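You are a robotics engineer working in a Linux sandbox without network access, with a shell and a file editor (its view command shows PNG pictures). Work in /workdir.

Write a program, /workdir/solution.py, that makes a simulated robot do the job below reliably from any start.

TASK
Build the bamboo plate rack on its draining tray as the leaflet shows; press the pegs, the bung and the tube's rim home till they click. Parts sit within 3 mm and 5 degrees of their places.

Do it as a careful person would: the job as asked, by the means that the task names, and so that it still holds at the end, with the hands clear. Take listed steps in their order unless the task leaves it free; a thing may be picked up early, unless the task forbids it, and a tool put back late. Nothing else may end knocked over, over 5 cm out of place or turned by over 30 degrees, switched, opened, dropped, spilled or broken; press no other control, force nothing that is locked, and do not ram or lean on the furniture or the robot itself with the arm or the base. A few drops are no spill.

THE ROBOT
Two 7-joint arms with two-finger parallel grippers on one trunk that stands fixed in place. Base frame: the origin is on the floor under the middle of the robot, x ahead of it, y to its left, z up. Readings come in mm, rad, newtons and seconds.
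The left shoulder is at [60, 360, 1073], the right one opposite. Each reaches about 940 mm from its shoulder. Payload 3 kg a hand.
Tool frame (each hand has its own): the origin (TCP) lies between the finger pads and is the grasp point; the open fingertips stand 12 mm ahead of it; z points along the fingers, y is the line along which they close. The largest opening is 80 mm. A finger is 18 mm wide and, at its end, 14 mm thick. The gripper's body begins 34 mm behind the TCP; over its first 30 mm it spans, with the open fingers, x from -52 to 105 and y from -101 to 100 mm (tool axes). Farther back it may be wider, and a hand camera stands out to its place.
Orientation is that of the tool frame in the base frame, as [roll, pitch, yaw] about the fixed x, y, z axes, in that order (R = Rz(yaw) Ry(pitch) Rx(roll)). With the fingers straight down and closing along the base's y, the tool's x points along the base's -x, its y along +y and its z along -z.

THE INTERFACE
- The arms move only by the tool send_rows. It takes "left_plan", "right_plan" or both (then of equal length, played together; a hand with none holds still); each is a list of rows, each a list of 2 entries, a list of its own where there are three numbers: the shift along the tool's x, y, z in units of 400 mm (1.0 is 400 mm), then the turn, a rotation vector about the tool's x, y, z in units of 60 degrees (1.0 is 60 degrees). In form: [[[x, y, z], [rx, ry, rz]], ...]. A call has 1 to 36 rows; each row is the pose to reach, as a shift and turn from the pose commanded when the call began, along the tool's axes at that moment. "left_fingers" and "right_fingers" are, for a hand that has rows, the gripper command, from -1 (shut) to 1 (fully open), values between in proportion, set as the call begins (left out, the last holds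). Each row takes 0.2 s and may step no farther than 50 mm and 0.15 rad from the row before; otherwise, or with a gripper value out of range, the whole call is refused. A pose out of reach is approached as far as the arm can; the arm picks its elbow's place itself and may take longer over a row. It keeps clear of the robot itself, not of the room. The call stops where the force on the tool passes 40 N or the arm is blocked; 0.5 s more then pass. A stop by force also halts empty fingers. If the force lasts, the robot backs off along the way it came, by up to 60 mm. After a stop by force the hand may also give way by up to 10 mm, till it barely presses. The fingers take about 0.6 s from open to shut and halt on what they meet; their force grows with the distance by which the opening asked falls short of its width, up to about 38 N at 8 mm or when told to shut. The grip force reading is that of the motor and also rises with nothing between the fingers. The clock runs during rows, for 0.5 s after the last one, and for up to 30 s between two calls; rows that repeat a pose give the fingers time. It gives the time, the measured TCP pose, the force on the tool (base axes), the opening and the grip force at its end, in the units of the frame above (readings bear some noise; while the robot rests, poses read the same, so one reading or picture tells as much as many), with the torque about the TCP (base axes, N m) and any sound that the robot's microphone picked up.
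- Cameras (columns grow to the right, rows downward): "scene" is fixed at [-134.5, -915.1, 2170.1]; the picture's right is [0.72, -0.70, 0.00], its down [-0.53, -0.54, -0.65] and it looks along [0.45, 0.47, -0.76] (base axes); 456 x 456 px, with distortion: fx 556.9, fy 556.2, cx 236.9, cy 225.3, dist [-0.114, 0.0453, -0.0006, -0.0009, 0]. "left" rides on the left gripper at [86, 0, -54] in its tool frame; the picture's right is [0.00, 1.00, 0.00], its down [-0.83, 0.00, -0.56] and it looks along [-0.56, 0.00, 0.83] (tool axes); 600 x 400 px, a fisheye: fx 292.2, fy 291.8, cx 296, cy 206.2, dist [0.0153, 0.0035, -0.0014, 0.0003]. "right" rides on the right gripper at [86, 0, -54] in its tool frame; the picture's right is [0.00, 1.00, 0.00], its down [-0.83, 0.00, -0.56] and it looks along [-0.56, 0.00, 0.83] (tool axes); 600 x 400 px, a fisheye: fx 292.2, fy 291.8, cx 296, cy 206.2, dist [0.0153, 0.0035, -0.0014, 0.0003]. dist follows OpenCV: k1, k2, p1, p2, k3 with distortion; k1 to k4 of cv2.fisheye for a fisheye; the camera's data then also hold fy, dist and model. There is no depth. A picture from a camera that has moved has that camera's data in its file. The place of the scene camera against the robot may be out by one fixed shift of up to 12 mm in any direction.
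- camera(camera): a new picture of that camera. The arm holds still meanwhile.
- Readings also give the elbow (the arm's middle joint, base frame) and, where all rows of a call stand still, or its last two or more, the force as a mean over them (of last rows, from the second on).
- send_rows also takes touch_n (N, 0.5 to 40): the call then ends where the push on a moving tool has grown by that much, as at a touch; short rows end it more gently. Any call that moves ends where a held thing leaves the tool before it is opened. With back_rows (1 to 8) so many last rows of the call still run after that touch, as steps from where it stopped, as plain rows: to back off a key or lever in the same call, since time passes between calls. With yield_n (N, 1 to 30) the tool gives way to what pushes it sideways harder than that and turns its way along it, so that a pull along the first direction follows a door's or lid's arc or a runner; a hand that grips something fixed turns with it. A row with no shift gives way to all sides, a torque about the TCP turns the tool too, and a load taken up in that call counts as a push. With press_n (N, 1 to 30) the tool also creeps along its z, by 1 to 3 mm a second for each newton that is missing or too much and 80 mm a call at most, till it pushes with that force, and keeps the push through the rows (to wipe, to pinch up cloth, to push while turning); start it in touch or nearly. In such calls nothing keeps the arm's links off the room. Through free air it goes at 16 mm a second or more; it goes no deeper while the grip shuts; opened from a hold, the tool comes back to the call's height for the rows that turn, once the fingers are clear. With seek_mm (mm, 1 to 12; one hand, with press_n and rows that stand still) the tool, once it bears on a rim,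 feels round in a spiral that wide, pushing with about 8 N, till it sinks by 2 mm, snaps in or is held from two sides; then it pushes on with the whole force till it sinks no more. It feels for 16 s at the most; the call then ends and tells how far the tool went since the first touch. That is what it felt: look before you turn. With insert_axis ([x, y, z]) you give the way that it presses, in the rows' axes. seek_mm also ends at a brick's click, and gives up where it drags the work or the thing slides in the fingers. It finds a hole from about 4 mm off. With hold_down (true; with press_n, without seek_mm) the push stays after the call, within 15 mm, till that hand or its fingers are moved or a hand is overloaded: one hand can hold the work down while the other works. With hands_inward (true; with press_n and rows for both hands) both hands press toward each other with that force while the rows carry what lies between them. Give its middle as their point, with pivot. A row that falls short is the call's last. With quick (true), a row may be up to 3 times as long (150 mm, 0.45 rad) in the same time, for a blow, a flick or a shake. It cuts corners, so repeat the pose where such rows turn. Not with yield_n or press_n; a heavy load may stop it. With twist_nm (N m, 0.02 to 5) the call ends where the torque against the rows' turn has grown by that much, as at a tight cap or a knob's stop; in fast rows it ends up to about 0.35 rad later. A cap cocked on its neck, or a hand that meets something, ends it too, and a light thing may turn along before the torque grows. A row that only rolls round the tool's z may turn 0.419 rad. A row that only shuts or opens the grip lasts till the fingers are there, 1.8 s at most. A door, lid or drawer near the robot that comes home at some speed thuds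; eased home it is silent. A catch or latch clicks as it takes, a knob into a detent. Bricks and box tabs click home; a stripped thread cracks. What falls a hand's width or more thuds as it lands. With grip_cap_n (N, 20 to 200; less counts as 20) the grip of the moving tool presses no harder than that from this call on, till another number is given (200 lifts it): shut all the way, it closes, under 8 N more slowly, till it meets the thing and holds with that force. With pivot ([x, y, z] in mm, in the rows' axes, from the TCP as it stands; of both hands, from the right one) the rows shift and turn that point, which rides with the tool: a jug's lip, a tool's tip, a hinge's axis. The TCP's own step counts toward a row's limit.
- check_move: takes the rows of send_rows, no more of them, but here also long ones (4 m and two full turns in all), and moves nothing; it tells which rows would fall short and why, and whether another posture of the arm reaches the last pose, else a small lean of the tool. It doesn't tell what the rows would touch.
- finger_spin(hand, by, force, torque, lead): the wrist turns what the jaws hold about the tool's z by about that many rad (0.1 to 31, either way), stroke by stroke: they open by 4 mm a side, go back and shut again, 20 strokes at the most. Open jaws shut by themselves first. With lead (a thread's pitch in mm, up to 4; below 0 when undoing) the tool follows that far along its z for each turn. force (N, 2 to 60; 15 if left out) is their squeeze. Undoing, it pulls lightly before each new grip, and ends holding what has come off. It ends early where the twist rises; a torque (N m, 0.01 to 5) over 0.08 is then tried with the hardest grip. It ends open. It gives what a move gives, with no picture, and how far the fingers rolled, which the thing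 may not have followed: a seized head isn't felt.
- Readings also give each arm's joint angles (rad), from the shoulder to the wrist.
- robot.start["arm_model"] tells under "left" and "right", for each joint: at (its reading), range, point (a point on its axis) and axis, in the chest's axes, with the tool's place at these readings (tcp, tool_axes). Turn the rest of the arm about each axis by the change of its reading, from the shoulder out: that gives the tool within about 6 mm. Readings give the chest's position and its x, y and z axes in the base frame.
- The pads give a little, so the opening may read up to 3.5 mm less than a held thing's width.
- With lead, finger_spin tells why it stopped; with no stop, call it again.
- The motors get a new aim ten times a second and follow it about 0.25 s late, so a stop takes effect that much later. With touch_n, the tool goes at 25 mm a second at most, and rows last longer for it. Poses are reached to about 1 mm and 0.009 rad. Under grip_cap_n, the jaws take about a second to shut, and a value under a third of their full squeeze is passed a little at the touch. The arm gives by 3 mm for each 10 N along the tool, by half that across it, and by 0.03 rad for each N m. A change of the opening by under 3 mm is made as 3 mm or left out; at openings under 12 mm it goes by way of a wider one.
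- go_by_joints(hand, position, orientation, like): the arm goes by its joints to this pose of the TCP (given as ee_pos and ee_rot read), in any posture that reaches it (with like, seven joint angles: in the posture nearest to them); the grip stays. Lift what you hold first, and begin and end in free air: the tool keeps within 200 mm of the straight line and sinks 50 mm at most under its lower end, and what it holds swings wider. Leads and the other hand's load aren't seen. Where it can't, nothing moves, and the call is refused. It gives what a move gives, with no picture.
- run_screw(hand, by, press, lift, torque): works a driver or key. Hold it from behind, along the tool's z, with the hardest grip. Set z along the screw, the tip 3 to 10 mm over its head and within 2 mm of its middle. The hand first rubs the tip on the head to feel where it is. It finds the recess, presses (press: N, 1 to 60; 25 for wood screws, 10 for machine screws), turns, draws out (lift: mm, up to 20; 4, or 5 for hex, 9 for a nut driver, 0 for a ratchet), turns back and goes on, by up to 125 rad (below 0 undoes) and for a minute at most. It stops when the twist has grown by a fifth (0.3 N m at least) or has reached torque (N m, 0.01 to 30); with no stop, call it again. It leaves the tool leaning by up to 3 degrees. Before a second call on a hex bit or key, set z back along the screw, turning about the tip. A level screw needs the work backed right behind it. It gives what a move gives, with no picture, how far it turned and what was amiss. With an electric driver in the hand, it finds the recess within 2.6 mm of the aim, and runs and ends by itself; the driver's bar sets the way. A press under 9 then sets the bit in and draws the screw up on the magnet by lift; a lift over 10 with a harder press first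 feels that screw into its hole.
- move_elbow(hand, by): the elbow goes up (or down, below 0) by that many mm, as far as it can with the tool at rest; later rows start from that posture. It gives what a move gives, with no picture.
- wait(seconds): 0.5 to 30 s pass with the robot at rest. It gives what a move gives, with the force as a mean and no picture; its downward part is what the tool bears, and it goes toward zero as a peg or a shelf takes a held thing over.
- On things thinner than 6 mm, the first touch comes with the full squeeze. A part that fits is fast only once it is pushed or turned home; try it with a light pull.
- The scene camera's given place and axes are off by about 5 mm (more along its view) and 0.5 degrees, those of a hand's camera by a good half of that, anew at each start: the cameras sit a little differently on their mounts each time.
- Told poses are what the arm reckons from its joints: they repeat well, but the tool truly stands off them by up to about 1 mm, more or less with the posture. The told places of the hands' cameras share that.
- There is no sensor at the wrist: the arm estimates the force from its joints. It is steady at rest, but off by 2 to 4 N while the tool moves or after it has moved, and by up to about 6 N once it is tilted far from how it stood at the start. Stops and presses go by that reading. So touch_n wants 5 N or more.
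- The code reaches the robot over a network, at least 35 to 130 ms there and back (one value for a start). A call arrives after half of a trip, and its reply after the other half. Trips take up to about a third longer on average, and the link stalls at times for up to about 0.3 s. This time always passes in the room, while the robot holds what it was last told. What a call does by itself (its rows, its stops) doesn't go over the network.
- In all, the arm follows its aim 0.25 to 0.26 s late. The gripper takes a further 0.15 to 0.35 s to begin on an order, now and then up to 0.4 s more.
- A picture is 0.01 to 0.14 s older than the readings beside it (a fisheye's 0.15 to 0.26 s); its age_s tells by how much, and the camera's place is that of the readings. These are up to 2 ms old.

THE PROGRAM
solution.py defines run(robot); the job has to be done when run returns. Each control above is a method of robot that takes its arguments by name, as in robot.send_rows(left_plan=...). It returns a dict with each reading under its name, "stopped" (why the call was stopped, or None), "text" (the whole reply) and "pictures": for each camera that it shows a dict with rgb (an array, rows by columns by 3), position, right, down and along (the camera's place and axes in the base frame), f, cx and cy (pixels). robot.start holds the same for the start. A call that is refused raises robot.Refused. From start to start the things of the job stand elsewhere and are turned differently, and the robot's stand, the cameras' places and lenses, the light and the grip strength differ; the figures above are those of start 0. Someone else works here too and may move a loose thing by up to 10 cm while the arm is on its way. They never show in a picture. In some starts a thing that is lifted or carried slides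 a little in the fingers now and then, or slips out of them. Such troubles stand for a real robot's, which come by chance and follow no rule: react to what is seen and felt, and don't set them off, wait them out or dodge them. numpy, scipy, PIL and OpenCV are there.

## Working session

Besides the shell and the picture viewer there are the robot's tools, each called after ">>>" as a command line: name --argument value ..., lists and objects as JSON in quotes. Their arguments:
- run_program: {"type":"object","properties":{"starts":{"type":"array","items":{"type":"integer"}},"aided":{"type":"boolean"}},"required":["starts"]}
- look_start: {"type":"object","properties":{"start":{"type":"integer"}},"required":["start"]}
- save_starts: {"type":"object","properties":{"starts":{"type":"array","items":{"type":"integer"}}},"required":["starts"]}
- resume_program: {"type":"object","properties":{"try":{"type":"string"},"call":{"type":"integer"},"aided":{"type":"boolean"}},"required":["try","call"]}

Start 0 reads:
time: 0.0
left_ee_pos: [502.8, 144.3, 1075.2]
left_ee_rot: [3.141, 0.0, 3.141]
left_ft_force: [0.0, 0.0, 0.0]
left_ft_torque: [0.0, 0.0, 0.0]
left_finger_gap: 80.0
left_grasp_force: 0.1
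left_joint angles: [0.353, -0.166, 0.098, 2.248, 0.017, 1.059, 0.44]
left_elbow: [84.0, 343.2, 1398.0]
right_ee_pos: [432.3, -351.0, 1064.1]
right_ee_rot: [-3.14, -0.002, -3.14]
right_ft_force: [0.0, 0.0, 0.0]
right_ft_torque: [0.0, 0.0, 0.0]
right_finger_gap: 80.0
right_grasp_force: 0.1
right_joint angles: [0.01, -0.536, 0.012, 2.616, 0.007, 1.063, 0.017]
right_elbow: [-31.1, -360.0, 1387.0]
chest position: [-0.0, 0.1, 1072.9]
chest axes: [[1.0, 0.0, 0.0], [0.0, 1.0, 0.0], [0.0, 0.0, 1.0]]
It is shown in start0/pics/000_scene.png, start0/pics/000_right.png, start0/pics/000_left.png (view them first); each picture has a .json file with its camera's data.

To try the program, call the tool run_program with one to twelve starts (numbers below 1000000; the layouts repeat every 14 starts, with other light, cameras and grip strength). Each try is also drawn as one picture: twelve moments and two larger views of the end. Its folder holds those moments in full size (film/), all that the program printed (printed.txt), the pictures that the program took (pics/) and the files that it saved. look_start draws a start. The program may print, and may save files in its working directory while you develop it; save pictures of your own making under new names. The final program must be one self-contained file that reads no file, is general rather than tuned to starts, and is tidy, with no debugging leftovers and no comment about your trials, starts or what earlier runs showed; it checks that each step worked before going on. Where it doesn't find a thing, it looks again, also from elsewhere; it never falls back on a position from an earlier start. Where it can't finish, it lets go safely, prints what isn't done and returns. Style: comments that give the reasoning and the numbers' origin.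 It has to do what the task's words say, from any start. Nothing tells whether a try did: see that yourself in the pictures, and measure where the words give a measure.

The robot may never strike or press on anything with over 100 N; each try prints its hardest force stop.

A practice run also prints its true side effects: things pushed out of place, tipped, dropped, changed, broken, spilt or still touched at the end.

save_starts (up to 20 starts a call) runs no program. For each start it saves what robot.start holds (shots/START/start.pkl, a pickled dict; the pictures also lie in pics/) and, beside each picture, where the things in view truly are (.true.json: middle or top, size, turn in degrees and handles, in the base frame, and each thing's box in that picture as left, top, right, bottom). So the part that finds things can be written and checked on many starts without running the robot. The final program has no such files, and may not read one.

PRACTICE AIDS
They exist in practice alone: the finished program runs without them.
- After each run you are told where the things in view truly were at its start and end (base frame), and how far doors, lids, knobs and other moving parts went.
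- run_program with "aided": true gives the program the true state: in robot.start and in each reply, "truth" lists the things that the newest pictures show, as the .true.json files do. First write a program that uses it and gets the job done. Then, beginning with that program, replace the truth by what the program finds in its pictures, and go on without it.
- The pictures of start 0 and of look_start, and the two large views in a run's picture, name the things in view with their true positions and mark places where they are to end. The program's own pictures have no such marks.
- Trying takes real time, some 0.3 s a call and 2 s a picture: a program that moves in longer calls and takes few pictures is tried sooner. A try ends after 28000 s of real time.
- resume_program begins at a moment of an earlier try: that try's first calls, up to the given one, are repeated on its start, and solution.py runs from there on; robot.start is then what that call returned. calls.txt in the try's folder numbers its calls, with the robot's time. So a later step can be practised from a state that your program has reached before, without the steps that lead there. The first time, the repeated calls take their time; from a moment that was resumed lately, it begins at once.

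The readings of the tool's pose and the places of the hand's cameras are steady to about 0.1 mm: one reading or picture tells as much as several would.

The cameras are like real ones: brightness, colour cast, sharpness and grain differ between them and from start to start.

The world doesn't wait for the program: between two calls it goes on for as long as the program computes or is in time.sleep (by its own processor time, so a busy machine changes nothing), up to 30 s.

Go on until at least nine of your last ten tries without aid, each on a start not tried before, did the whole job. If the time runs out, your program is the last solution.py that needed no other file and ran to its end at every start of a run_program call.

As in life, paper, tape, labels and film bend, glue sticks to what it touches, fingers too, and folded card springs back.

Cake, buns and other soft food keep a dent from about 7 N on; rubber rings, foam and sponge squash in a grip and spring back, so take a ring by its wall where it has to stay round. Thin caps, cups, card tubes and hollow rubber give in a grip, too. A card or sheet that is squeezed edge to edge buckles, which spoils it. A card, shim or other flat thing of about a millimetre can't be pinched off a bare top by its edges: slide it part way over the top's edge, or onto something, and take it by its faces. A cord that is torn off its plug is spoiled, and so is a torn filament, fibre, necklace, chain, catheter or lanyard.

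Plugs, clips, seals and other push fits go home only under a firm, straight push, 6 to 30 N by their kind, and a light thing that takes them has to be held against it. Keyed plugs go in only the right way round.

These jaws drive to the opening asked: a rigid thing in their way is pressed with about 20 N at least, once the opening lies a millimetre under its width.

```bash
cd /workdir; ls -laR . | head -50; cat start0/pics/*.json; nproc; free -g
```

```text
.:
total 16
drwxr-xr-x  4 agent agent 4096 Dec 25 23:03 .
drwxr-xr-x 22 root  root  4096 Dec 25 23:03 ..
drwxr-xr-x  2 agent agent 4096 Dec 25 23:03 pics
drwxr-xr-x  3 agent agent 4096 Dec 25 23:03 start0

./pics:
total 8
drwxr-xr-x 2 agent agent 4096 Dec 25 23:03 .
drwxr-xr-x 4 agent agent 4096 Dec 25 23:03 ..

./start0:
total 12
drwxr-xr-x 3 agent agent 4096 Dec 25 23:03 .
drwxr-xr-x 4 agent agent 4096 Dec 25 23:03 ..
drwxr-xr-x 2 agent agent 4096 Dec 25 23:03 pics

./start0/pics:
total 1028
drwxr-xr-x 2 agent agent   4096 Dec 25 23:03 .
drwxr-xr-x 3 agent agent   4096 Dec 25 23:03 ..
-rw-r--r-- 1 agent agent    271 Jan  1  1970 000_left.json
-rw-r--r-- 1 agent agent 378306 Jan  1  1970 000_left.png
-rw-r--r-- 1 agent agent    269 Jan  1  1970 000_right.json
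-rw-r--r-- 1 agent agent 351819 Jan  1  1970 000_right.png
-rw-r--r-- 1 agent agent    277 Jan  1  1970 000_scene.json
-rw-r--r-- 1 agent agent 295044 Jan  1  1970 000_scene.png
{"position": [416.2, 145.8, 1129.3], "right": [-0.0006, 1.0, -0.0006], "down": [0.8266, 0.0007, 0.5627], "along": [0.5627, -0.0002, -0.8266], "f": 292.2, "cx": 296.0, "cy": 206.2, "fy": 291.8, "dist": [0.0153, 0.0035, -0.0014, 0.0003], "model": "fisheye", "age_s": 0.246}{"position": [346.5, -353.0, 1118.8], "right": [-0.0015, 1.0, -0.0014], "down": [0.828, 0.002, 0.5608], "along": [0.5608, -0.0003, -0.828], "f": 292.2, "cx": 296.0, "cy": 206.2, "fy": 291.8, "dist": [0.0153, 0.0035, -0.0014, 0.0003], "model": "fisheye", "age_s": 0.233}{"position": [-134.5, -915.1, 2170.1], "right": [0.7177, -0.6964, 0.0], "down": [-0.5283, -0.5445, -0.6515], "along": [0.4537, 0.4676, -0.7587], "f": 556.9, "cx": 236.9, "cy": 225.3, "fy": 556.2, "dist": [-0.114, 0.0453, -0.0006, -0.0009, 0], "model": "radial", "age_s": 0.102}2
               total        used        free      shared  buff/cache   available
Mem:               3           0           3           0           0           3
Swap:              0           0           0
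```

View /workdir/start0/pics/000_scene.png

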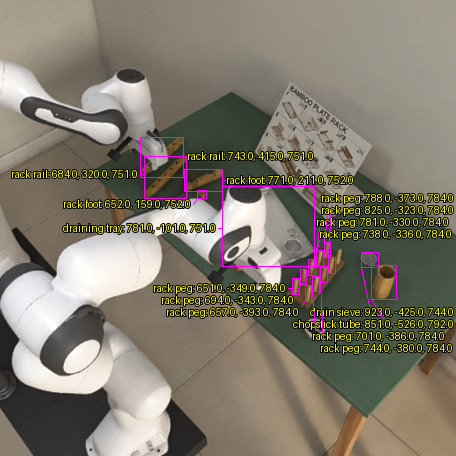

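View /workdir/start0/pics/000_right.png

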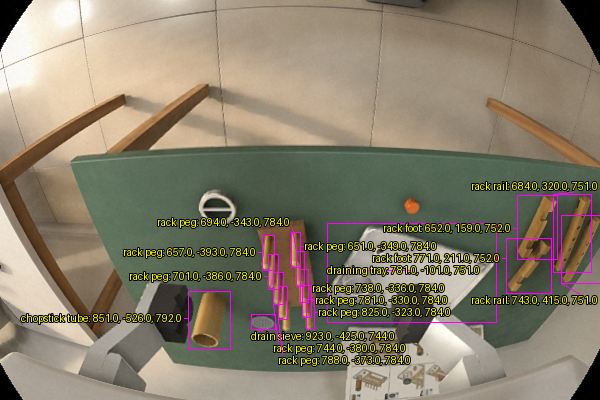

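View /workdir/start0/pics/000_left.png

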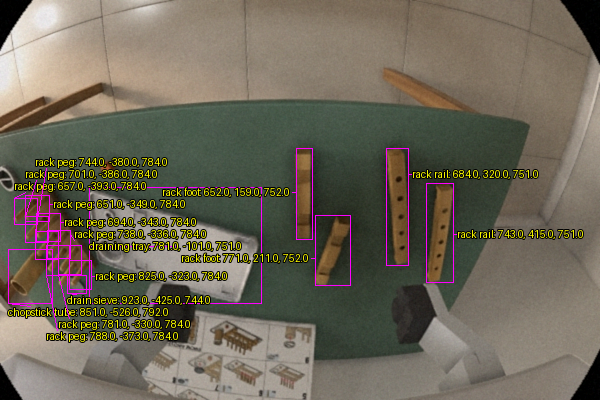

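>>> save_starts --starts '[0,1,2,3,4,5,6,7,8,9,10,11,12,13]'

```text
shots/0: start.pkl, pics/000_scene.true.json, pics/000_right.true.json, pics/000_left.true.json
shots/1: start.pkl, pics/000_scene.true.json, pics/000_right.true.json, pics/000_left.true.json
shots/2: start.pkl, pics/000_scene.true.json, pics/000_right.true.json, pics/000_left.true.json
shots/3: start.pkl, pics/000_scene.true.json, pics/000_right.true.json, pics/000_left.true.json
shots/4: start.pkl, pics/000_scene.true.json, pics/000_right.true.json, pics/000_left.true.json
shots/5: start.pkl, pics/000_scene.true.json, pics/000_right.true.json, pics/000_left.true.json
shots/6: start.pkl, pics/000_scene.true.json, pics/000_right.true.json, pics/000_left.true.json
shots/7: start.pkl, pics/000_scene.true.json, pics/000_right.true.json, pics/000_left.true.json
shots/8: start.pkl, pics/000_scene.true.json, pics/000_right.true.json, pics/000_left.true.json
shots/9: start.pkl, pics/000_scene.true.json, pics/000_right.true.json, pics/000_left.true.json
shots/10: start.pkl, pics/000_scene.true.json, pics/000_right.true.json, pics/000_left.true.json
shots/11: start.pkl, pics/000_scene.true.json, pics/000_right.true.json, pics/000_left.true.json
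shots/12: start.pkl, pics/000_scene.true.json, pics/000_right.true.json, pics/000_left.true.json
shots/13: start.pkl, pics/000_scene.true.json, pics/000_right.true.json, pics/000_left.true.json
```

>>> look_start --start 1

```text
time: 0.0
left_ee_pos: [544.5, 104.9, 1068.0]
left_ee_rot: [3.142, 0.0, 3.141]
left_ft_force: [0.0, 0.0, 0.0]
left_ft_torque: [0.0, 0.0, 0.0]
left_finger_gap: 79.9
left_grasp_force: 0.1
left_joint angles: [0.374, 0.003, 0.112, 2.072, 0.0, 1.066, 0.485]
left_elbow: [134.1, 321.1, 1389.1]
right_ee_pos: [309.8, -697.8, 1067.2]
right_ee_rot: [-3.141, 0.0, -3.141]
right_ft_force: [0.0, 0.0, 0.0]
right_ft_torque: [0.0, 0.0, 0.0]
right_finger_gap: 79.9
right_grasp_force: 0.0
right_joint angles: [-0.93, -0.38, -0.003, 2.482, -0.002, 1.04, -0.932]
right_elbow: [35.3, -326.9, 1397.2]
chest position: [-0.1, -0.0, 1072.9]
chest axes: [[1.0, 0.0, 0.0], [0.0, 1.0, 0.0], [0.0, 0.0, 1.0]]
pictures: runs/002_start1/pics/000_scene.png, runs/002_start1/pics/000_right.png, runs/002_start1/pics/000_left.png
```

```bash
cd /workdir; ls -R shots/0 runs; cat shots/0/pics/000_right.true.json; echo; cat shots/0/pics/000_left.true.json; python3 -c "
import pickle
d=pickle.load(open('shots/0/start.pkl','rb'))
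for k,v in d.items():
    if k!='pictures': print(k,':',v)
print({k:{a:(b if a!='rgb' else b.shape) for a,b in v.items()} for k,v in d['pictures'].items()})
"; python3 -c "
import cv2,numpy,scipy,sys;print(cv2.__version__,numpy.__version__,scipy.__version__,sys.version)"; pip list 2>/dev/null
```

```text
runs:
002_start1

runs/002_start1:
pics

runs/002_start1/pics:
000_left.json
000_left.png
000_right.json
000_right.png
000_scene.json
000_scene.png

shots/0:
pics
start.pkl

shots/0/pics:
000_left.json
000_left.png
000_left.true.json
000_right.json
000_right.png
000_right.true.json
000_scene.json
000_scene.png
000_scene.true.json
{"time_s": 0.0, "things": [{"name": "draining tray", "centre": [781.0, -101.0, 751.0], "size": [330.0, 190.0, 23.0], "yaw": -109.0, "tilt": 0, "foot_top_z": [740.0, 763.0], "box": [327, 223, 496, 322]}, {"name": "rack foot", "centre": [652.0, 159.0, 752.0], "size": [150.0, 20.0, 24.0], "yaw": -179.0, "tilt": 0, "foot_top_z": [740.0, 764.0], "box": [517, 195, 557, 259]}, {"name": "rack rail", "centre": [743.0, 415.0, 751.0], "size": [226.0, 22.0, 22.0], "yaw": 12.0, "tilt": 0, "foot_top_z": [740.0, 762.0], "box": [561, 215, 600, 283]}, {"name": "rack foot", "centre": [771.0, 211.0, 752.0], "size": [150.0, 20.0, 24.0], "yaw": 169.0, "tilt": 0, "foot_top_z": [740.0, 764.0], "box": [506, 238, 551, 293]}, {"name": "rack rail", "centre": [684.0, 320.0, 751.0], "size": [226.0, 22.0, 22.0], "yaw": -165.0, "tilt": 0, "foot_top_z": [740.0, 762.0], "box": [553, 194, 591, 272]}, {"name": "drain sieve", "centre": [923.0, -425.0, 744.0], "size": [54.0, 54.0, 9.0], "yaw": 175.0, "tilt": 0, "foot_top_z": [740.0, 749.0], "box": [251, 314, 275, 329]}, {"name": "chopstick tube", "centre": [851.0, -526.0, 792.0], "size": [54.0, 54.0, 105.0], "yaw": 49.0, "tilt": 0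, "foot_top_z": [740.0, 845.0], "box": [188, 291, 230, 349]}, {"name": "rack peg", "centre": [651.0, -349.0, 784.0], "size": [13.0, 13.0, 80.0], "yaw": -82.0, "tilt": 0, "foot_top_z": [744.0, 823.0], "box": [291, 232, 300, 267]}, {"name": "rack peg", "centre": [694.0, -343.0, 784.0], "size": [13.0, 13.0, 80.0], "yaw": -82.0, "tilt": 0, "foot_top_z": [744.0, 823.0], "box": [296, 251, 304, 286]}, {"name": "rack peg", "centre": [738.0, -336.0, 784.0], "size": [13.0, 13.0, 80.0], "yaw": -82.0, "tilt": 0, "foot_top_z": [744.0, 823.0], "box": [300, 269, 308, 302]}, {"name": "rack peg", "centre": [781.0, -330.0, 784.0], "size": [13.0, 13.0, 80.0], "yaw": -82.0, "tilt": 0, "foot_top_z": [744.0, 823.0], "box": [302, 285, 311, 317]}, {"name": "rack peg", "centre": [825.0, -323.0, 784.0], "size": [13.0, 13.0, 80.0], "yaw": -82.0, "tilt": 0, "foot_top_z": [744.0, 823.0], "box": [306, 299, 314, 329]}, {"name": "rack peg", "centre": [657.0, -393.0, 784.0], "size": [13.0, 13.0, 80.0], "yaw": -82.0, "tilt": 0, "foot_top_z": [744.0, 823.0], "box": [262, 235, 274, 270]}, {"name": "rack peg", "centre": [701.0, -386.0, 784.0], "size": [13.0, 13.0, 80.0], "yaw": -82.0, "tilt": 0, "foot_top_z": [744.0, 823.0], "box": [268, 254, 278, 289]}, {"name": "rack peg", "centre": [744.0, -380.0, 784.0], "size": [13.0, 13.0, 80.0], "yaw": -82.0, "tilt": 0, "foot_top_z": [744.0, 823.0], "box": [273, 272, 283, 304]}, {"name": "rack peg", "centre": [788.0, -373.0, 784.0], "size": [13.0, 13.0, 80.0], "yaw": -82.0, "tilt": 0, "foot_top_z": [744.0, 823.0], "box": [278, 286, 287, 319]}]}
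{"time_s": 0.0, "things": [{"name": "draining tray", "centre": [781.0, -101.0, 751.0], "size": [330.0, 190.0, 23.0], "yaw": -109.0, "tilt": 0, "foot_top_z": [740.0, 763.0], "box": [89, 187, 261, 303]}, {"name": "rack foot", "centre": [652.0, 159.0, 752.0], "size": [150.0, 20.0, 24.0], "yaw": -179.0, "tilt": 0, "foot_top_z": [740.0, 764.0], "box": [296, 148, 312, 239]}, {"name": "rack rail", "centre": [743.0, 415.0, 751.0], "size": [226.0, 22.0, 22.0], "yaw": 12.0, "tilt": 0, "foot_top_z": [740.0, 762.0], "box": [426, 183, 453, 282]}, {"name": "rack foot", "centre": [771.0, 211.0, 752.0], "size": [150.0, 20.0, 24.0], "yaw": 169.0, "tilt": 0, "foot_top_z": [740.0, 764.0], "box": [315, 215, 350, 285]}, {"name": "rack rail", "centre": [684.0, 320.0, 751.0], "size": [226.0, 22.0, 22.0], "yaw": -165.0, "tilt": 0, "foot_top_z": [740.0, 762.0], "box": [386, 148, 408, 265]}, {"name": "drain sieve", "centre": [923.0, -425.0, 744.0], "size": [54.0, 54.0, 9.0], "yaw": 175.0, "tilt": 0, "foot_top_z": [740.0, 749.0], "box": [67, 275, 86, 293]}, {"name": "chopstick tube", "centre": [851.0, -526.0, 792.0], "size": [54.0, 54.0, 105.0], "yaw": 49.0, "tilt": 0, "foot_top_z": [740.0, 845.0], "box": [8, 249, 52, 303]}, {"name": "rack peg", "centre": [651.0, -349.0, 784.0], "size": [13.0, 13.0, 80.0], "yaw": -82.0, "tilt": 0, "foot_top_z": [744.0, 823.0], "box": [25, 195, 49, 221]}, {"name": "rack peg", "centre": [694.0, -343.0, 784.0], "size": [13.0, 13.0, 80.0], "yaw": -82.0, "tilt": 0, "foot_top_z": [744.0, 823.0], "box": [36, 213, 60, 241]}, {"name": "rack peg", "centre": [738.0, -336.0, 784.0], "size": [13.0, 13.0, 80.0], "yaw": -82.0, "tilt": 0, "foot_top_z": [744.0, 823.0], "box": [47, 230, 70, 258]}, {"name": "rack peg", "centre": [781.0, -330.0, 784.0], "size": [13.0, 13.0, 80.0], "yaw":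 -82.0, "tilt": 0, "foot_top_z": [744.0, 823.0], "box": [58, 245, 81, 274]}, {"name": "rack peg", "centre": [825.0, -323.0, 784.0], "size": [13.0, 13.0, 80.0], "yaw": -82.0, "tilt": 0, "foot_top_z": [744.0, 823.0], "box": [69, 260, 91, 289]}, {"name": "rack peg", "centre": [657.0, -393.0, 784.0], "size": [13.0, 13.0, 80.0], "yaw": -82.0, "tilt": 0, "foot_top_z": [744.0, 823.0], "box": [14, 198, 37, 224]}, {"name": "rack peg", "centre": [701.0, -386.0, 784.0], "size": [13.0, 13.0, 80.0], "yaw": -82.0, "tilt": 0, "foot_top_z": [744.0, 823.0], "box": [25, 216, 48, 242]}, {"name": "rack peg", "centre": [744.0, -380.0, 784.0], "size": [13.0, 13.0, 80.0], "yaw": -82.0, "tilt": 0, "foot_top_z": [744.0, 823.0], "box": [35, 231, 58, 259]}, {"name": "rack peg", "centre": [788.0, -373.0, 784.0], "size": [13.0, 13.0, 80.0], "yaw": -82.0, "tilt": 0, "foot_top_z": [744.0, 823.0], "box": [46, 245, 69, 275]}]}stopped : None
text : time: 0.0
left_ee_pos: [502.8, 144.3, 1075.2]
left_ee_rot: [3.141, 0.0, 3.141]
left_ft_force: [0.0, 0.0, 0.0]
left_ft_torque: [0.0, 0.0, 0.0]
left_finger_gap: 80.0
left_grasp_force: 0.1
left_joint angles: [0.353, -0.166, 0.098, 2.248, 0.017, 1.059, 0.44]
left_elbow: [84.0, 343.2, 1398.0]
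right_ee_pos: [432.3, -351.0, 1064.1]
right_ee_rot: [-3.14, -0.002, -3.14]
right_ft_force: [0.0, 0.0, 0.0]
right_ft_torque: [0.0, 0.0, 0.0]
right_finger_gap: 80.0
right_grasp_force: 0.1
right_joint angles: [0.01, -0.536, 0.012, 2.616, 0.007, 1.063, 0.017]
right_elbow: [-31.1, -360.0, 1387.0]
chest position: [-0.0, 0.1, 1072.9]
chest axes: [[1.0, 0.0, 0.0], [0.0, 1.0, 0.0], [0.0, 0.0, 1.0]]
time : 0.0
left_ee_pos : [502.8, 144.3, 1075.2]
left_ee_rot : [3.141, 0.0, 3.141]
left_ft_force : [0.0, 0.0, 0.0]
left_ft_torque : [0.0, 0.0, 0.0]
left_finger_gap : 80.0
left_grasp_force : 0.1
left_joint angles : [0.353, -0.166, 0.098, 2.248, 0.017, 1.059, 0.44]
left_elbow : [84.0, 343.2, 1398.0]
right_ee_pos : [432.3, -351.0, 1064.1]
right_ee_rot : [-3.14, -0.002, -3.14]
right_ft_force : [0.0, 0.0, 0.0]
right_ft_torque : [0.0, 0.0, 0.0]
right_finger_gap : 80.0
right_grasp_force : 0.1
right_joint angles : [0.01, -0.536, 0.012, 2.616, 0.007, 1.063, 0.017]
right_elbow : [-31.1, -360.0, 1387.0]
chest position : [-0.0, 0.1, 1072.9]
chest axes : [[1.0, 0.0, 0.0], [0.0, 1.0, 0.0], [0.0, 0.0, 1.0]]
arm_model : {'left': {'at': [0.35238, -0.16616, 0.09704, 2.24798, 0.01833, 1.05854, 0.43965], 'range': [[-2.86234, 2.86234], [-1.72788, 1.72788], [-2.86234, 2.86234], [0.10472, 3.03687], [-2.86234, 2.86234], [-0.57596, 3.12414], [-3.64774, 2.07694]], 'point': [[60.0, 360.0, 0.0], [60.0, 360.0, 0.0], [10.9, 378.0, 311.6], [84.2, 342.6, 325.2], [423.2, 181.8, 209.1], [423.2, 181.8, 209.1], [502.9, 144.3, 102.2]], 'axis': [[0.0, 0.0, -1.0], [0.3451, 0.9386, 0.0], [0.1553, -0.0571, -0.9862], [0.4331, 0.9012, 0.016], [-0.7893, 0.3706, 0.4897], [0.425, 0.9052, 0.0001], [-0.0005, 0.0002, 1.0]], 'slides': [False, False, False, False, False, False, False], 'tcp': [502.9, 144.3, 2.2], 'tool_axes': [[-1.0, -0.0007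, -0.0005], [-0.0007, 1.0, -0.0002], [0.0005, -0.0002, -1.0]]}, 'right': {'at': [0.01117, -0.53617, 0.01274, 2.61677, 0.00628, 1.06273, 0.01763], 'range': [[-2.86234, 2.86234], [-1.72788, 1.72788], [-2.86234, 2.86234], [0.10472, 3.03687], [-2.86234, 2.86234], [-0.57596, 3.12414], [-3.64774, 2.07694]], 'point': [[60.0, -360.0, 0.0], [60.0, -360.0, 0.0], [-101.4, -361.8, 271.7], [-30.5, -360.0, 313.8], [344.8, -352.4, 198.4], [344.8, -352.4, 198.4], [432.6, -350.8, 91.2]], 'axis': [[0.0, 0.0, 1.0], [-0.0112, 0.9999, 0.0], [-0.5108, -0.0057, 0.8597], [-0.0221, 0.9997, -0.0065], [0.8726, 0.0161, -0.4881], [-0.019, 0.9998, -0.001], [-0.0019, -0.001, -1.0]], 'slides': [False, False, False, False, False, False, False], 'tcp': [432.4, -350.9, -8.8], 'tool_axes': [[-1.0, -0.0014, 0.0019], [-0.0014, 1.0, -0.001], [-0.0019, -0.001, -1.0]]}}
{'scene': {'position': array([-134.5, -915.1, 2170.1]), 'right': array([ 0.7177, -0.6964,  0.    ]), 'down': array([-0.5283, -0.5445, -0.6515]), 'along': array([ 0.4537,  0.4676, -0.7587]), 'f': 556.9, 'cx': 236.9, 'cy': 225.3, 'fy': 556.2, 'dist': array([-0.114 ,  0.0453, -0.0006, -0.0009,  0.    ]), 'model': 'radial', 'age_s': 0.102, 'rgb': (456, 456, 3)}, 'right': {'position': array([ 346.5, -353. , 1118.8]), 'right': array([-0.0015,  1.    , -0.0014]), 'down': array([0.828 , 0.002 , 0.5608]), 'along': array([ 5.608e-01, -3.000e-04, -8.280e-01]), 'f': 292.2, 'cx': 296.0, 'cy': 206.2, 'fy': 291.8, 'dist': array([ 0.0153,  0.0035, -0.0014,  0.0003]), 'model': 'fisheye', 'age_s': 0.233, 'rgb': (400, 600, 3)}, 'left': {'position': array([ 416.2,  145.8, 1129.3]), 'right': array([-6.e-04,  1.e+00, -6.e-04]), 'down': array([8.266e-01, 7.000e-04, 5.627e-01]), 'along': array([ 5.627e-01, -2.000e-04, -8.266e-01]), 'f': 292.2, 'cx': 296.0, 'cy': 206.2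, 'fy': 291.8, 'dist': array([ 0.0153,  0.0035, -0.0014,  0.0003]), 'model': 'fisheye', 'age_s': 0.246, 'rgb': (400, 600, 3)}}
4.12.0 2.3.5 1.16.1 3.13.15 (main, Aug  5 2026, 12:25:43) [GCC 15.3.0]
```

View /workdir/runs/002_start1/pics/000_scene.png

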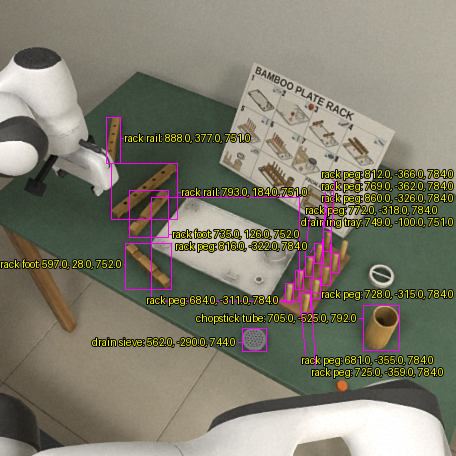

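```bash
cd /workdir; mkdir -p tmp; python3 -c "
import cv2,numpy as np
ims=[cv2.imread(f'shots/{i}/pics/000_scene.png') for i in range(14)]
for i,im in enumerate(ims): cv2.putText(im,str(i),(5,25),0,0.9,(0,0,255),2)
ims+= [ims[0]*0]*2
cv2.imwrite('tmp/m1.png',np.vstack([np.hstack(ims[i*4:i*4+4]) for i in range(2)]))
cv2.imwrite('tmp/m2.png',np.vstack([np.hstack(ims[i*4:i*4+4]) for i in range(2,4)]))
"
python3 - <<'E'
import json,glob
for s in range(14):
    T={}
    for c in ['scene','left','right']:
        for t in json.load(open(f'/workdir/shots/{s}/pics/000_{c}.true.json'))['things']:
            T[(t['name'],tuple(t['centre']))]=t
    print('start',s)
    pegs=[k[1][:2] for k in T if k[0]=='rack peg']
    for k in sorted(T):
        if k[0]!='rack peg': print('   ',k[0],k[1],T[k]['size'],T[k]['yaw'],{a:b for a,b in T[k].items() if a not in('name','centre','size','yaw','tilt','foot_top_z','box')} or '')
    print('    pegs',len(pegs),sorted(pegs)[0],sorted(pegs)[-1])
E
```

```text
start 0
    chopstick tube (851.0, -526.0, 792.0) [54.0, 54.0, 105.0] 49.0 
    drain sieve (923.0, -425.0, 744.0) [54.0, 54.0, 9.0] 175.0 
    draining tray (781.0, -101.0, 751.0) [330.0, 190.0, 23.0] -109.0 
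    rack foot (652.0, 159.0, 752.0) [150.0, 20.0, 24.0] -179.0 
    rack foot (771.0, 211.0, 752.0) [150.0, 20.0, 24.0] 169.0 
    rack rail (684.0, 320.0, 751.0) [226.0, 22.0, 22.0] -165.0 
    rack rail (743.0, 415.0, 751.0) [226.0, 22.0, 22.0] 12.0 
    pegs 9 (651.0, -349.0) (825.0, -323.0)
start 1
    chopstick tube (705.0, -525.0, 792.0) [54.0, 54.0, 105.0] -17.0 
    drain sieve (562.0, -290.0, 744.0) [54.0, 54.0, 9.0] -8.0 
    draining tray (749.0, -100.0, 751.0) [330.0, 190.0, 23.0] -88.0 
    rack foot (597.0, 28.0, 752.0) [150.0, 20.0, 24.0] -105.0 
    rack foot (735.0, 126.0, 752.0) [150.0, 20.0, 24.0] 2.0 
    rack rail (793.0, 184.0, 751.0) [226.0, 22.0, 22.0] -8.0 
    rack rail (888.0, 377.0, 751.0) [226.0, 22.0, 22.0] -147.0 
    pegs 9 (681.0, -355.0) (860.0, -326.0)
start 2
    chopstick tube (629.0, -369.0, 792.0) [54.0, 54.0, 105.0] -37.0 
    drain sieve (580.0, -150.0, 744.0) [54.0, 54.0, 9.0] 30.0 
    draining tray (762.0, -68.0, 751.0) [330.0, 190.0, 23.0] -91.0 
    rack foot (601.0, 42.0, 752.0) [150.0, 20.0, 24.0] -105.0 
    rack foot (833.0, 207.0, 752.0) [150.0, 20.0, 24.0] 55.0 
    rack rail (731.0, 464.0, 751.0) [226.0, 22.0, 22.0] -19.0 
    rack rail (754.0, 314.0, 751.0) [226.0, 22.0, 22.0] 0.0 
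    pegs 9 (739.0, -328.0) (916.0, -287.0)
start 3
    chopstick tube (882.0, -451.0, 792.0) [54.0, 54.0, 105.0] -58.0 
    drain sieve (638.0, -488.0, 744.0) [54.0, 54.0, 9.0] 161.0 
    draining tray (761.0, -61.0, 751.0) [330.0, 190.0, 23.0] -87.0 
    rack foot (707.0, 293.0, 752.0) [150.0, 20.0, 24.0] 1.0 
    rack foot (853.0, 146.0, 752.0) [150.0, 20.0, 24.0] -173.0 
    rack rail (821.0, 428.0, 751.0) [226.0, 22.0, 22.0] 162.0 
    rack rail (921.0, 244.0, 751.0) [226.0, 22.0, 22.0] 11.0 
    pegs 9 (637.0, -316.0) (818.0, -323.0)
start 4
    chopstick tube (892.0, -231.0, 792.0) [54.0, 54.0, 105.0] -20.0 
    drain sieve (583.0, -537.0, 744.0) [54.0, 54.0, 9.0] -25.0 
    draining tray (763.0, -51.0, 751.0) [330.0, 190.0, 23.0] -179.0 
    rack foot (609.0, 151.0, 752.0) [150.0, 20.0, 24.0] 151.0 
    rack foot (832.0, 93.0, 752.0) [150.0, 20.0, 24.0] -3.0 
    rack rail (711.0, 373.0, 751.0) [226.0, 22.0, 22.0] 135.0 
    rack rail (760.0, 245.0, 751.0) [226.0, 22.0, 22.0] 0.0 
    pegs 9 (717.0, -385.0) (880.0, -318.0)
start 5
    chopstick tube (744.0, -371.0, 792.0) [54.0, 54.0, 105.0] 99.0 
    drain sieve (564.0, -224.0, 744.0) [54.0, 54.0, 9.0] 99.0 
    draining tray (701.0, 44.0, 751.0) [330.0, 190.0, 23.0] -97.0 
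    rack foot (713.0, 278.0, 752.0) [150.0, 20.0, 24.0] 1.0 
    rack foot (829.0, 367.0, 752.0) [150.0, 20.0, 24.0] 19.0 
    rack rail (671.0, 472.0, 751.0) [226.0, 22.0, 22.0] 68.0 
    rack rail (898.0, 141.0, 751.0) [226.0, 22.0, 22.0] 104.0 
    pegs 9 (659.0, -236.0) (839.0, -210.0)
start 6
    chopstick tube (579.0, -156.0, 792.0) [54.0, 54.0, 105.0] 121.0 
    drain sieve (742.0, -355.0, 744.0) [54.0, 54.0, 9.0] 59.0 
    draining tray (717.0, 95.0, 751.0) [330.0, 190.0, 23.0] 15.0 
    rack foot (692.0, 317.0, 752.0) [150.0, 20.0, 24.0] -13.0 
    rack foot (891.0, 282.0, 752.0) [150.0, 20.0, 24.0] 21.0 
    rack rail (704.0, 440.0, 751.0) [226.0, 22.0, 22.0] -4.0 
    rack rail (790.0, 563.0, 751.0) [226.0, 22.0, 22.0] 30.0 
    pegs 9 (680.0, -132.0) (857.0, -93.0)
start 7
    chopstick tube (576.0, -459.0, 792.0) [54.0, 54.0, 105.0] -38.0 
    drain sieve (631.0, -367.0, 744.0) [54.0, 54.0, 9.0] 140.0 
    draining tray (788.0, -101.0, 751.0) [330.0, 190.0, 23.0] -80.0 
    rack foot (669.0, 165.0, 752.0) [150.0, 20.0, 24.0] -177.0 
    rack foot (735.0, 116.0, 752.0) [150.0, 20.0, 24.0] 1.0 
    rack rail (760.0, 245.0, 751.0) [226.0, 22.0, 22.0] 0.0 
    rack rail (781.0, 371.0, 751.0) [226.0, 22.0, 22.0] 30.0 
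    pegs 9 (735.0, -370.0) (908.0, -342.0)
start 8
    chopstick tube (819.0, -418.0, 792.0) [54.0, 54.0, 105.0] 54.0 
    drain sieve (699.0, -350.0, 744.0) [54.0, 54.0, 9.0] -119.0 
    draining tray (758.0, 36.0, 751.0) [330.0, 190.0, 23.0] -91.0 
    rack foot (650.0, 332.0, 752.0) [150.0, 20.0, 24.0] -4.0 
    rack foot (849.0, 274.0, 752.0) [150.0, 20.0, 24.0] -6.0 
    rack rail (703.0, 469.0, 751.0) [226.0, 22.0, 22.0] 17.0 
    rack rail (786.0, 376.0, 751.0) [226.0, 22.0, 22.0] 1.0 
    pegs 9 (672.0, -217.0) (848.0, -173.0)
start 9
    chopstick tube (929.0, -390.0, 792.0) [54.0, 54.0, 105.0] -138.0 
    drain sieve (570.0, -227.0, 744.0) [54.0, 54.0, 9.0] -149.0 
    draining tray (744.0, -44.0, 751.0) [330.0, 190.0, 23.0] 99.0 
    rack foot (699.0, 420.0, 752.0) [150.0, 20.0, 24.0] 114.0 
    rack foot (829.0, 173.0, 752.0) [150.0, 20.0, 24.0] 2.0 
    rack rail (678.0, 245.0, 751.0) [226.0, 22.0, 22.0] 0.0 
    rack rail (762.0, 289.0, 751.0) [226.0, 22.0, 22.0] 3.0 
    pegs 9 (625.0, -366.0) (806.0, -345.0)
start 10
    chopstick tube (844.0, -416.0, 792.0) [54.0, 54.0, 105.0] -60.0 
    drain sieve (603.0, -461.0, 744.0) [54.0, 54.0, 9.0] 57.0 
    draining tray (788.0, 2.0, 751.0) [330.0, 190.0, 23.0] -78.0 
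    rack foot (615.0, 227.0, 752.0) [150.0, 20.0, 24.0] -80.0 
    rack foot (774.0, 240.0, 752.0) [150.0, 20.0, 24.0] 3.0 
    rack rail (690.0, 491.0, 751.0) [226.0, 22.0, 22.0] -17.0 
    rack rail (820.0, 343.0, 751.0) [226.0, 22.0, 22.0] 170.0 
    pegs 9 (635.0, -271.0) (812.0, -232.0)
start 11
    chopstick tube (771.0, -439.0, 792.0) [54.0, 54.0, 105.0] -71.0 
    drain sieve (684.0, -437.0, 744.0) [54.0, 54.0, 9.0] 36.0 
    draining tray (766.0, -76.0, 751.0) [330.0, 190.0, 23.0] 174.0 
    rack foot (650.0, 157.0, 752.0) [150.0, 20.0, 24.0] 53.0 
    rack foot (809.0, 220.0, 752.0) [150.0, 20.0, 24.0] -33.0 
    rack rail (674.0, 420.0, 751.0) [226.0, 22.0, 22.0] 15.0 
    rack rail (841.0, 336.0, 751.0) [226.0, 22.0, 22.0] -177.0 
    pegs 9 (610.0, -285.0) (779.0, -237.0)
start 12
    chopstick tube (957.0, -329.0, 792.0) [54.0, 54.0, 105.0] 111.0 
    drain sieve (921.0, -418.0, 744.0) [54.0, 54.0, 9.0] -144.0 
    draining tray (764.0, 93.0, 751.0) [330.0, 190.0, 23.0] -8.0 
    rack foot (636.0, 330.0, 752.0) [150.0, 20.0, 24.0] -16.0 
    rack foot (876.0, 313.0, 752.0) [150.0, 20.0, 24.0] 165.0 
    rack rail (797.0, 484.0, 751.0) [226.0, 22.0, 22.0] 15.0 
    rack rail (816.0, 408.0, 751.0) [226.0, 22.0, 22.0] -177.0 
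    pegs 9 (668.0, -243.0) (845.0, -206.0)
start 13
    chopstick tube (769.0, -429.0, 792.0) [54.0, 54.0, 105.0] -165.0 
    drain sieve (586.0, -444.0, 744.0) [54.0, 54.0, 9.0] -50.0 
    draining tray (747.0, -4.0, 751.0) [330.0, 190.0, 23.0] -88.0 
    rack foot (750.0, 208.0, 752.0) [150.0, 20.0, 24.0] 10.0 
    rack foot (875.0, 280.0, 752.0) [150.0, 20.0, 24.0] 7.0 
    rack rail (674.0, 502.0, 751.0) [226.0, 22.0, 22.0] 146.0 
    rack rail (821.0, 347.0, 751.0) [226.0, 22.0, 22.0] -5.0 
    pegs 9 (685.0, -287.0) (856.0, -245.0)
```

View /workdir/tmp/m1.png

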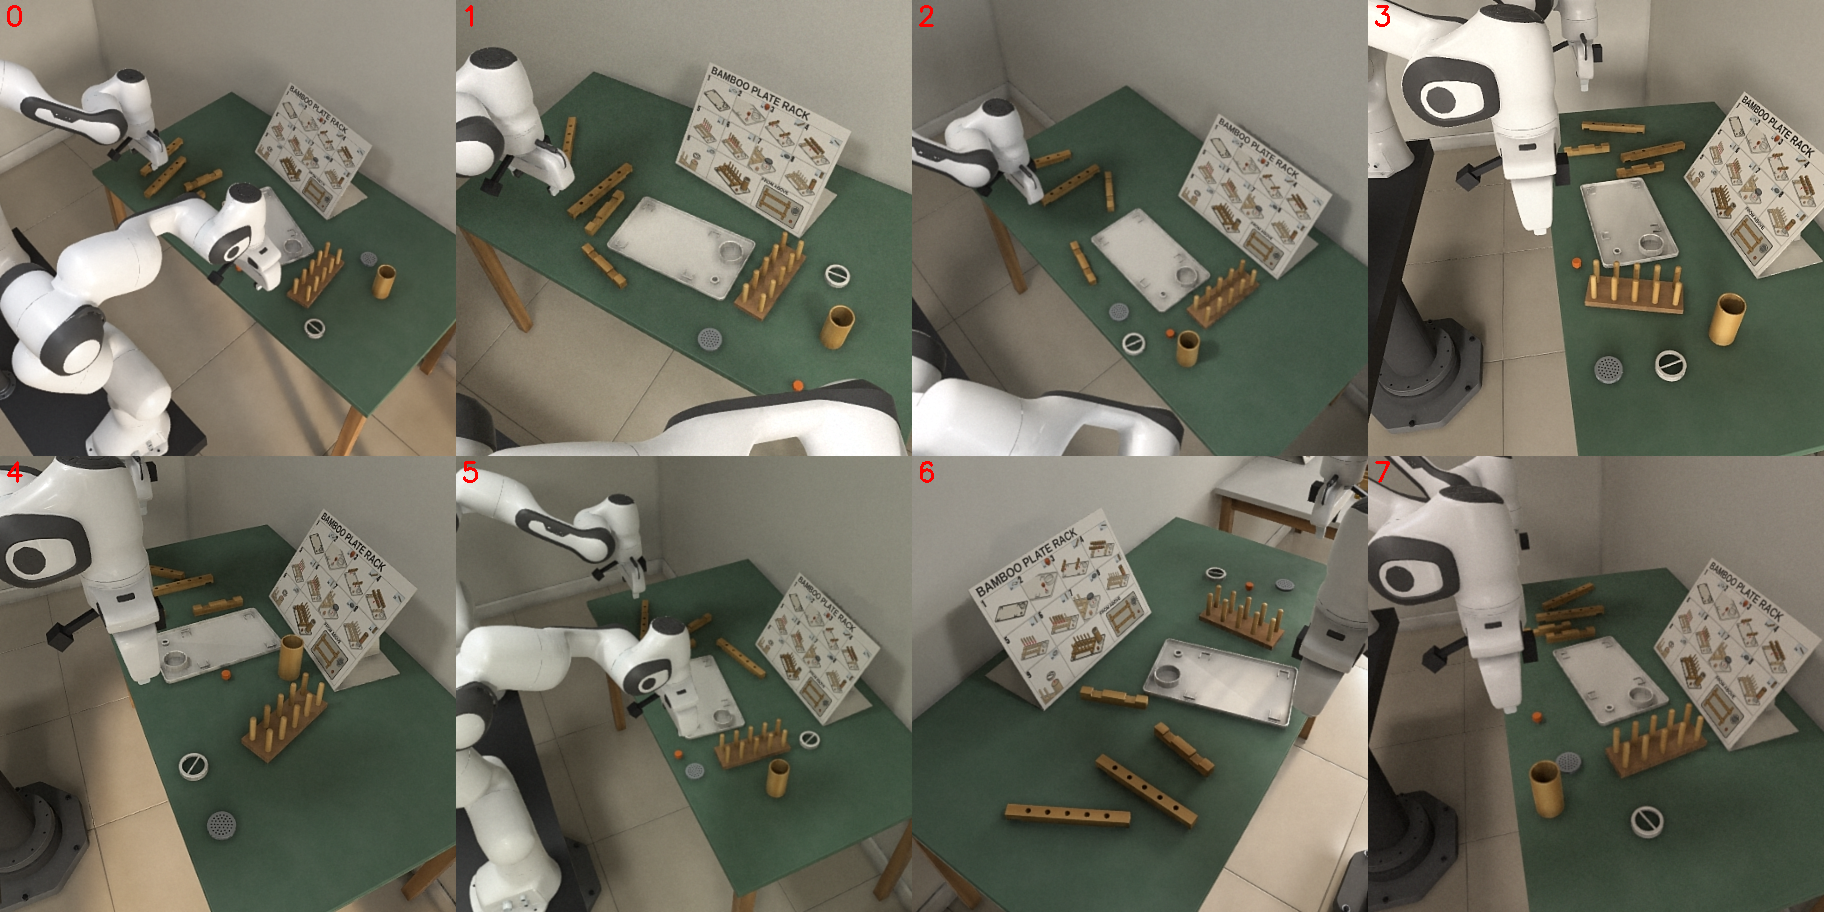

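View /workdir/tmp/m2.png

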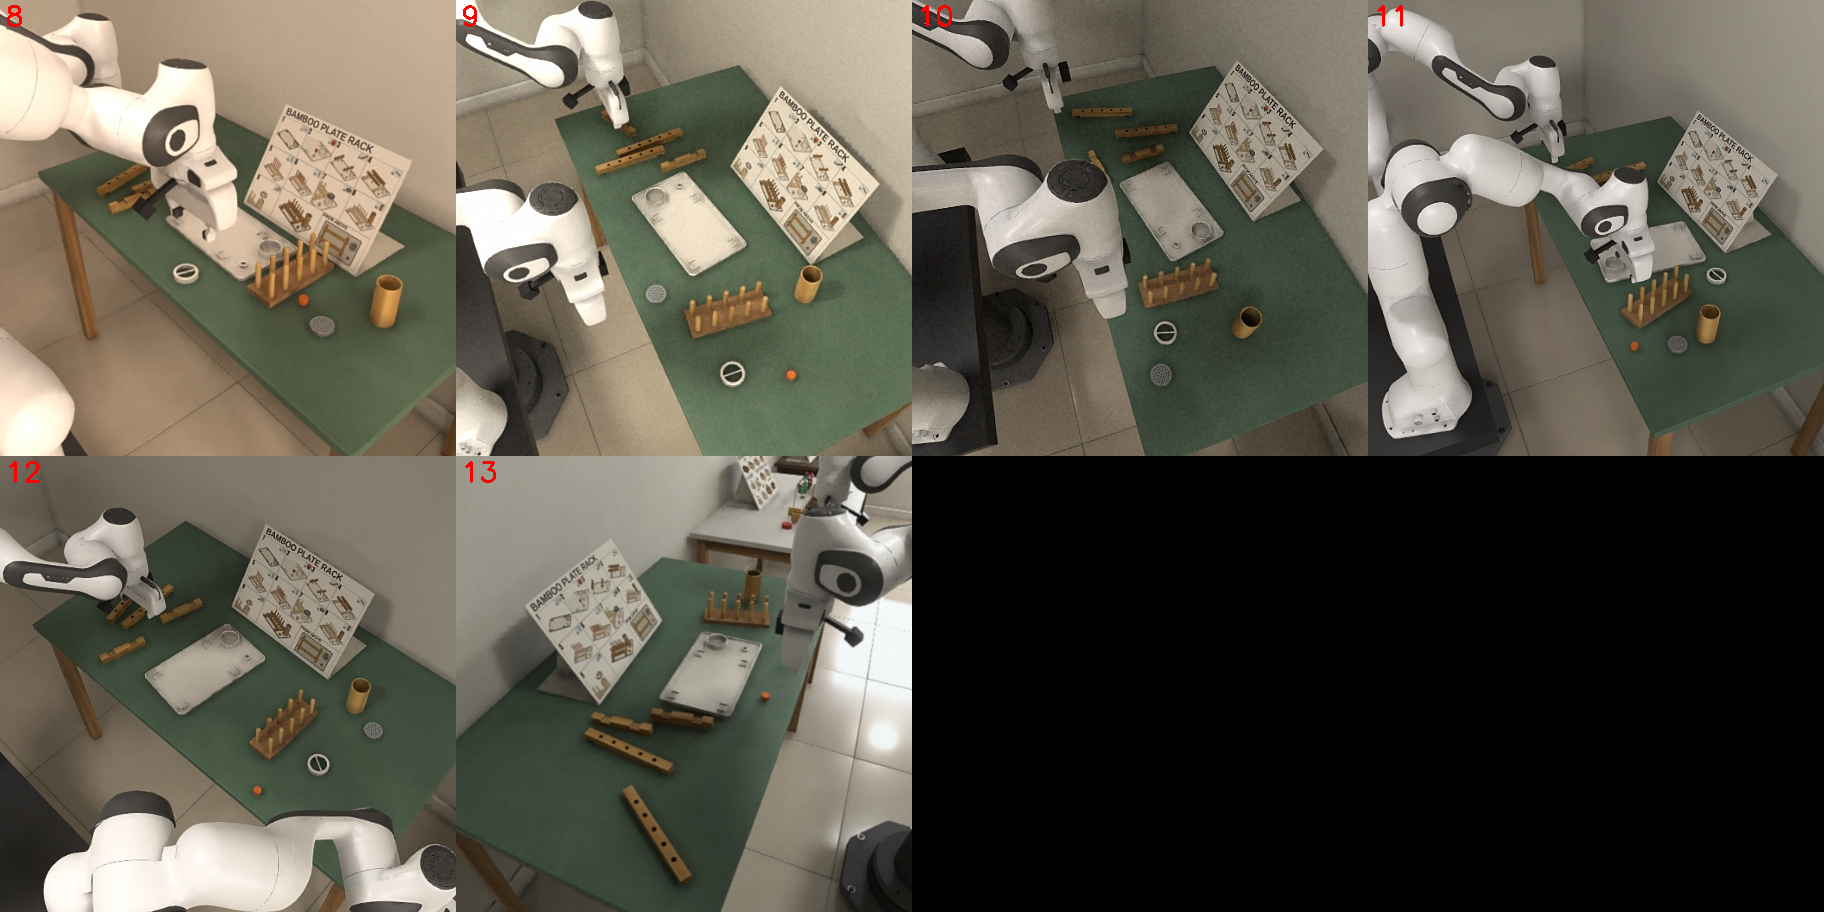

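```bash
cd /workdir; cat > geo.py <<'E'
import numpy as np, cv2, json, pickle
def load(png):
    d=json.load(open(png.replace('.png','.json')))
    for k in ('position','right','down','along','dist'): d[k]=np.array(d[k],float)
    d['rgb']=cv2.imread(png)[:,:,::-1].copy()
    return d
def axes(p):
    R=np.array([p['right'],p['down'],p['along']],float)
    u,s,vt=np.linalg.svd(R); return u@vt
def project(p,X):
    X=np.asarray(X,float); sh=X.shape[:-1]
    c=(X.reshape(-1,3)-p['position'])@axes(p).T
    k=p['dist']
    if p['model']=='fisheye':
        r=np.hypot(c[:,0],c[:,1]); t=np.arctan2(r,c[:,2]); t2=t*t
        s=t*(1+t2*(k[0]+t2*(k[1]+t2*(k[2]+t2*k[3]))))/np.maximum(r,1e-9)
        x,y=c[:,0]*s,c[:,1]*s
    else:
        a,b=c[:,0]/c[:,2],c[:,1]/c[:,2]; r2=a*a+b*b
        g=1+r2*(k[0]+r2*(k[1]+r2*k[4]))
        x=a*g+2*k[2]*a*b+k[3]*(r2+2*a*a); y=b*g+k[2]*(r2+2*b*b)+2*k[3]*a*b
    return np.stack([p['f']*x+p['cx'],p['fy']*y+p['cy']],-1).reshape(sh+(2,))
def rays(p,uv):
    uv=np.asarray(uv,float).reshape(-1,2)
    K=np.array([[p['f'],0,p['cx']],[0,p['fy'],p['cy']],[0,0,1]])
    if p['model']=='fisheye':
        x=(uv[:,0]-p['cx'])/p['f']; y=(uv[:,1]-p['cy'])/p['fy']; td=np.hypot(x,y); t=td.copy(); k=p['dist']
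        for _ in range(10):
            t2=t*t; t=td/(1+t2*(k[0]+t2*(k[1]+t2*(k[2]+t2*k[3]))))
        s=np.sin(t)/np.maximum(td,1e-9); c=np.stack([x*s,y*s,np.cos(t)],-1)
    else:
        n=cv2.undistortPoints(uv[:,None],K,np.array(p['dist']))[:,0]; c=np.c_[n,np.ones(len(n))]; c/=np.linalg.norm(c,axis=1)[:,None]
    return c@axes(p)
def onz(p,uv,z):
    d=rays(p,uv); return p['position']+d*((z-p['position'][2])/d[:,2])[:,None]
def ortho(p,z,x0,x1,y0,y1,res):
    """top view: up = +x, left = +y"""
    xs=np.arange(x1,x0,-res); ys=np.arange(y1,y0,-res)
    X,Y=np.meshgrid(xs,ys,indexing='ij')
    uv=project(p,np.stack([X,Y,np.full_like(X,z)],-1)).astype(np.float32)
    return cv2.remap(p['rgb'],uv[...,0],uv[...,1],cv2.INTER_CUBIC)
E
python3 -c "
from geo import *
p=load('shots/1/pics/000_scene.png')
b=onz(p,[(357,240),(220,165)],740);print(b)
for z in (950,1000,1020,1040,1060):
  t=onz(p,[(395,132),(253,63)],z);print(z,t.round(),np.linalg.norm(t[0]-t[1]),np.linalg.norm(b[0]-b[1]))
print(onz(p,[(137,71),(35,195),(350,392)],740))
cv2.imwrite('tmp/a.png',cv2.resize(p['rgb'][40:400,90:456,::-1],None,fx=3,fy=3,interpolation=cv2.INTER_CUBIC))
"
```

```text
[[ 947.78268765 -378.50792405  740.        ]
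 [ 996.3750482    66.30588445  740.        ]]
950 [[1144. -360.  950.]
 [1214.   86.  950.]] 450.73096532360233 447.4601007241848
1000 [[1084. -369. 1000.]
 [1150.   51. 1000.]] 424.6801639524543 447.4601007241848
1020 [[1060. -372. 1020.]
 [1124.   37. 1020.]] 414.25984340399526 447.4601007241848
1040 [[1036. -376. 1040.]
 [1098.   23. 1040.]] 403.839522855536 447.4601007241848
1060 [[1012. -380. 1060.]
 [1073.    9. 1060.]] 393.41920230707683 447.4601007241848
[[1238.7006292   555.18351421  740.        ]
 [ 636.73251366  449.78346582  740.        ]
 [ 567.34193617 -523.80568471  740.        ]]
```

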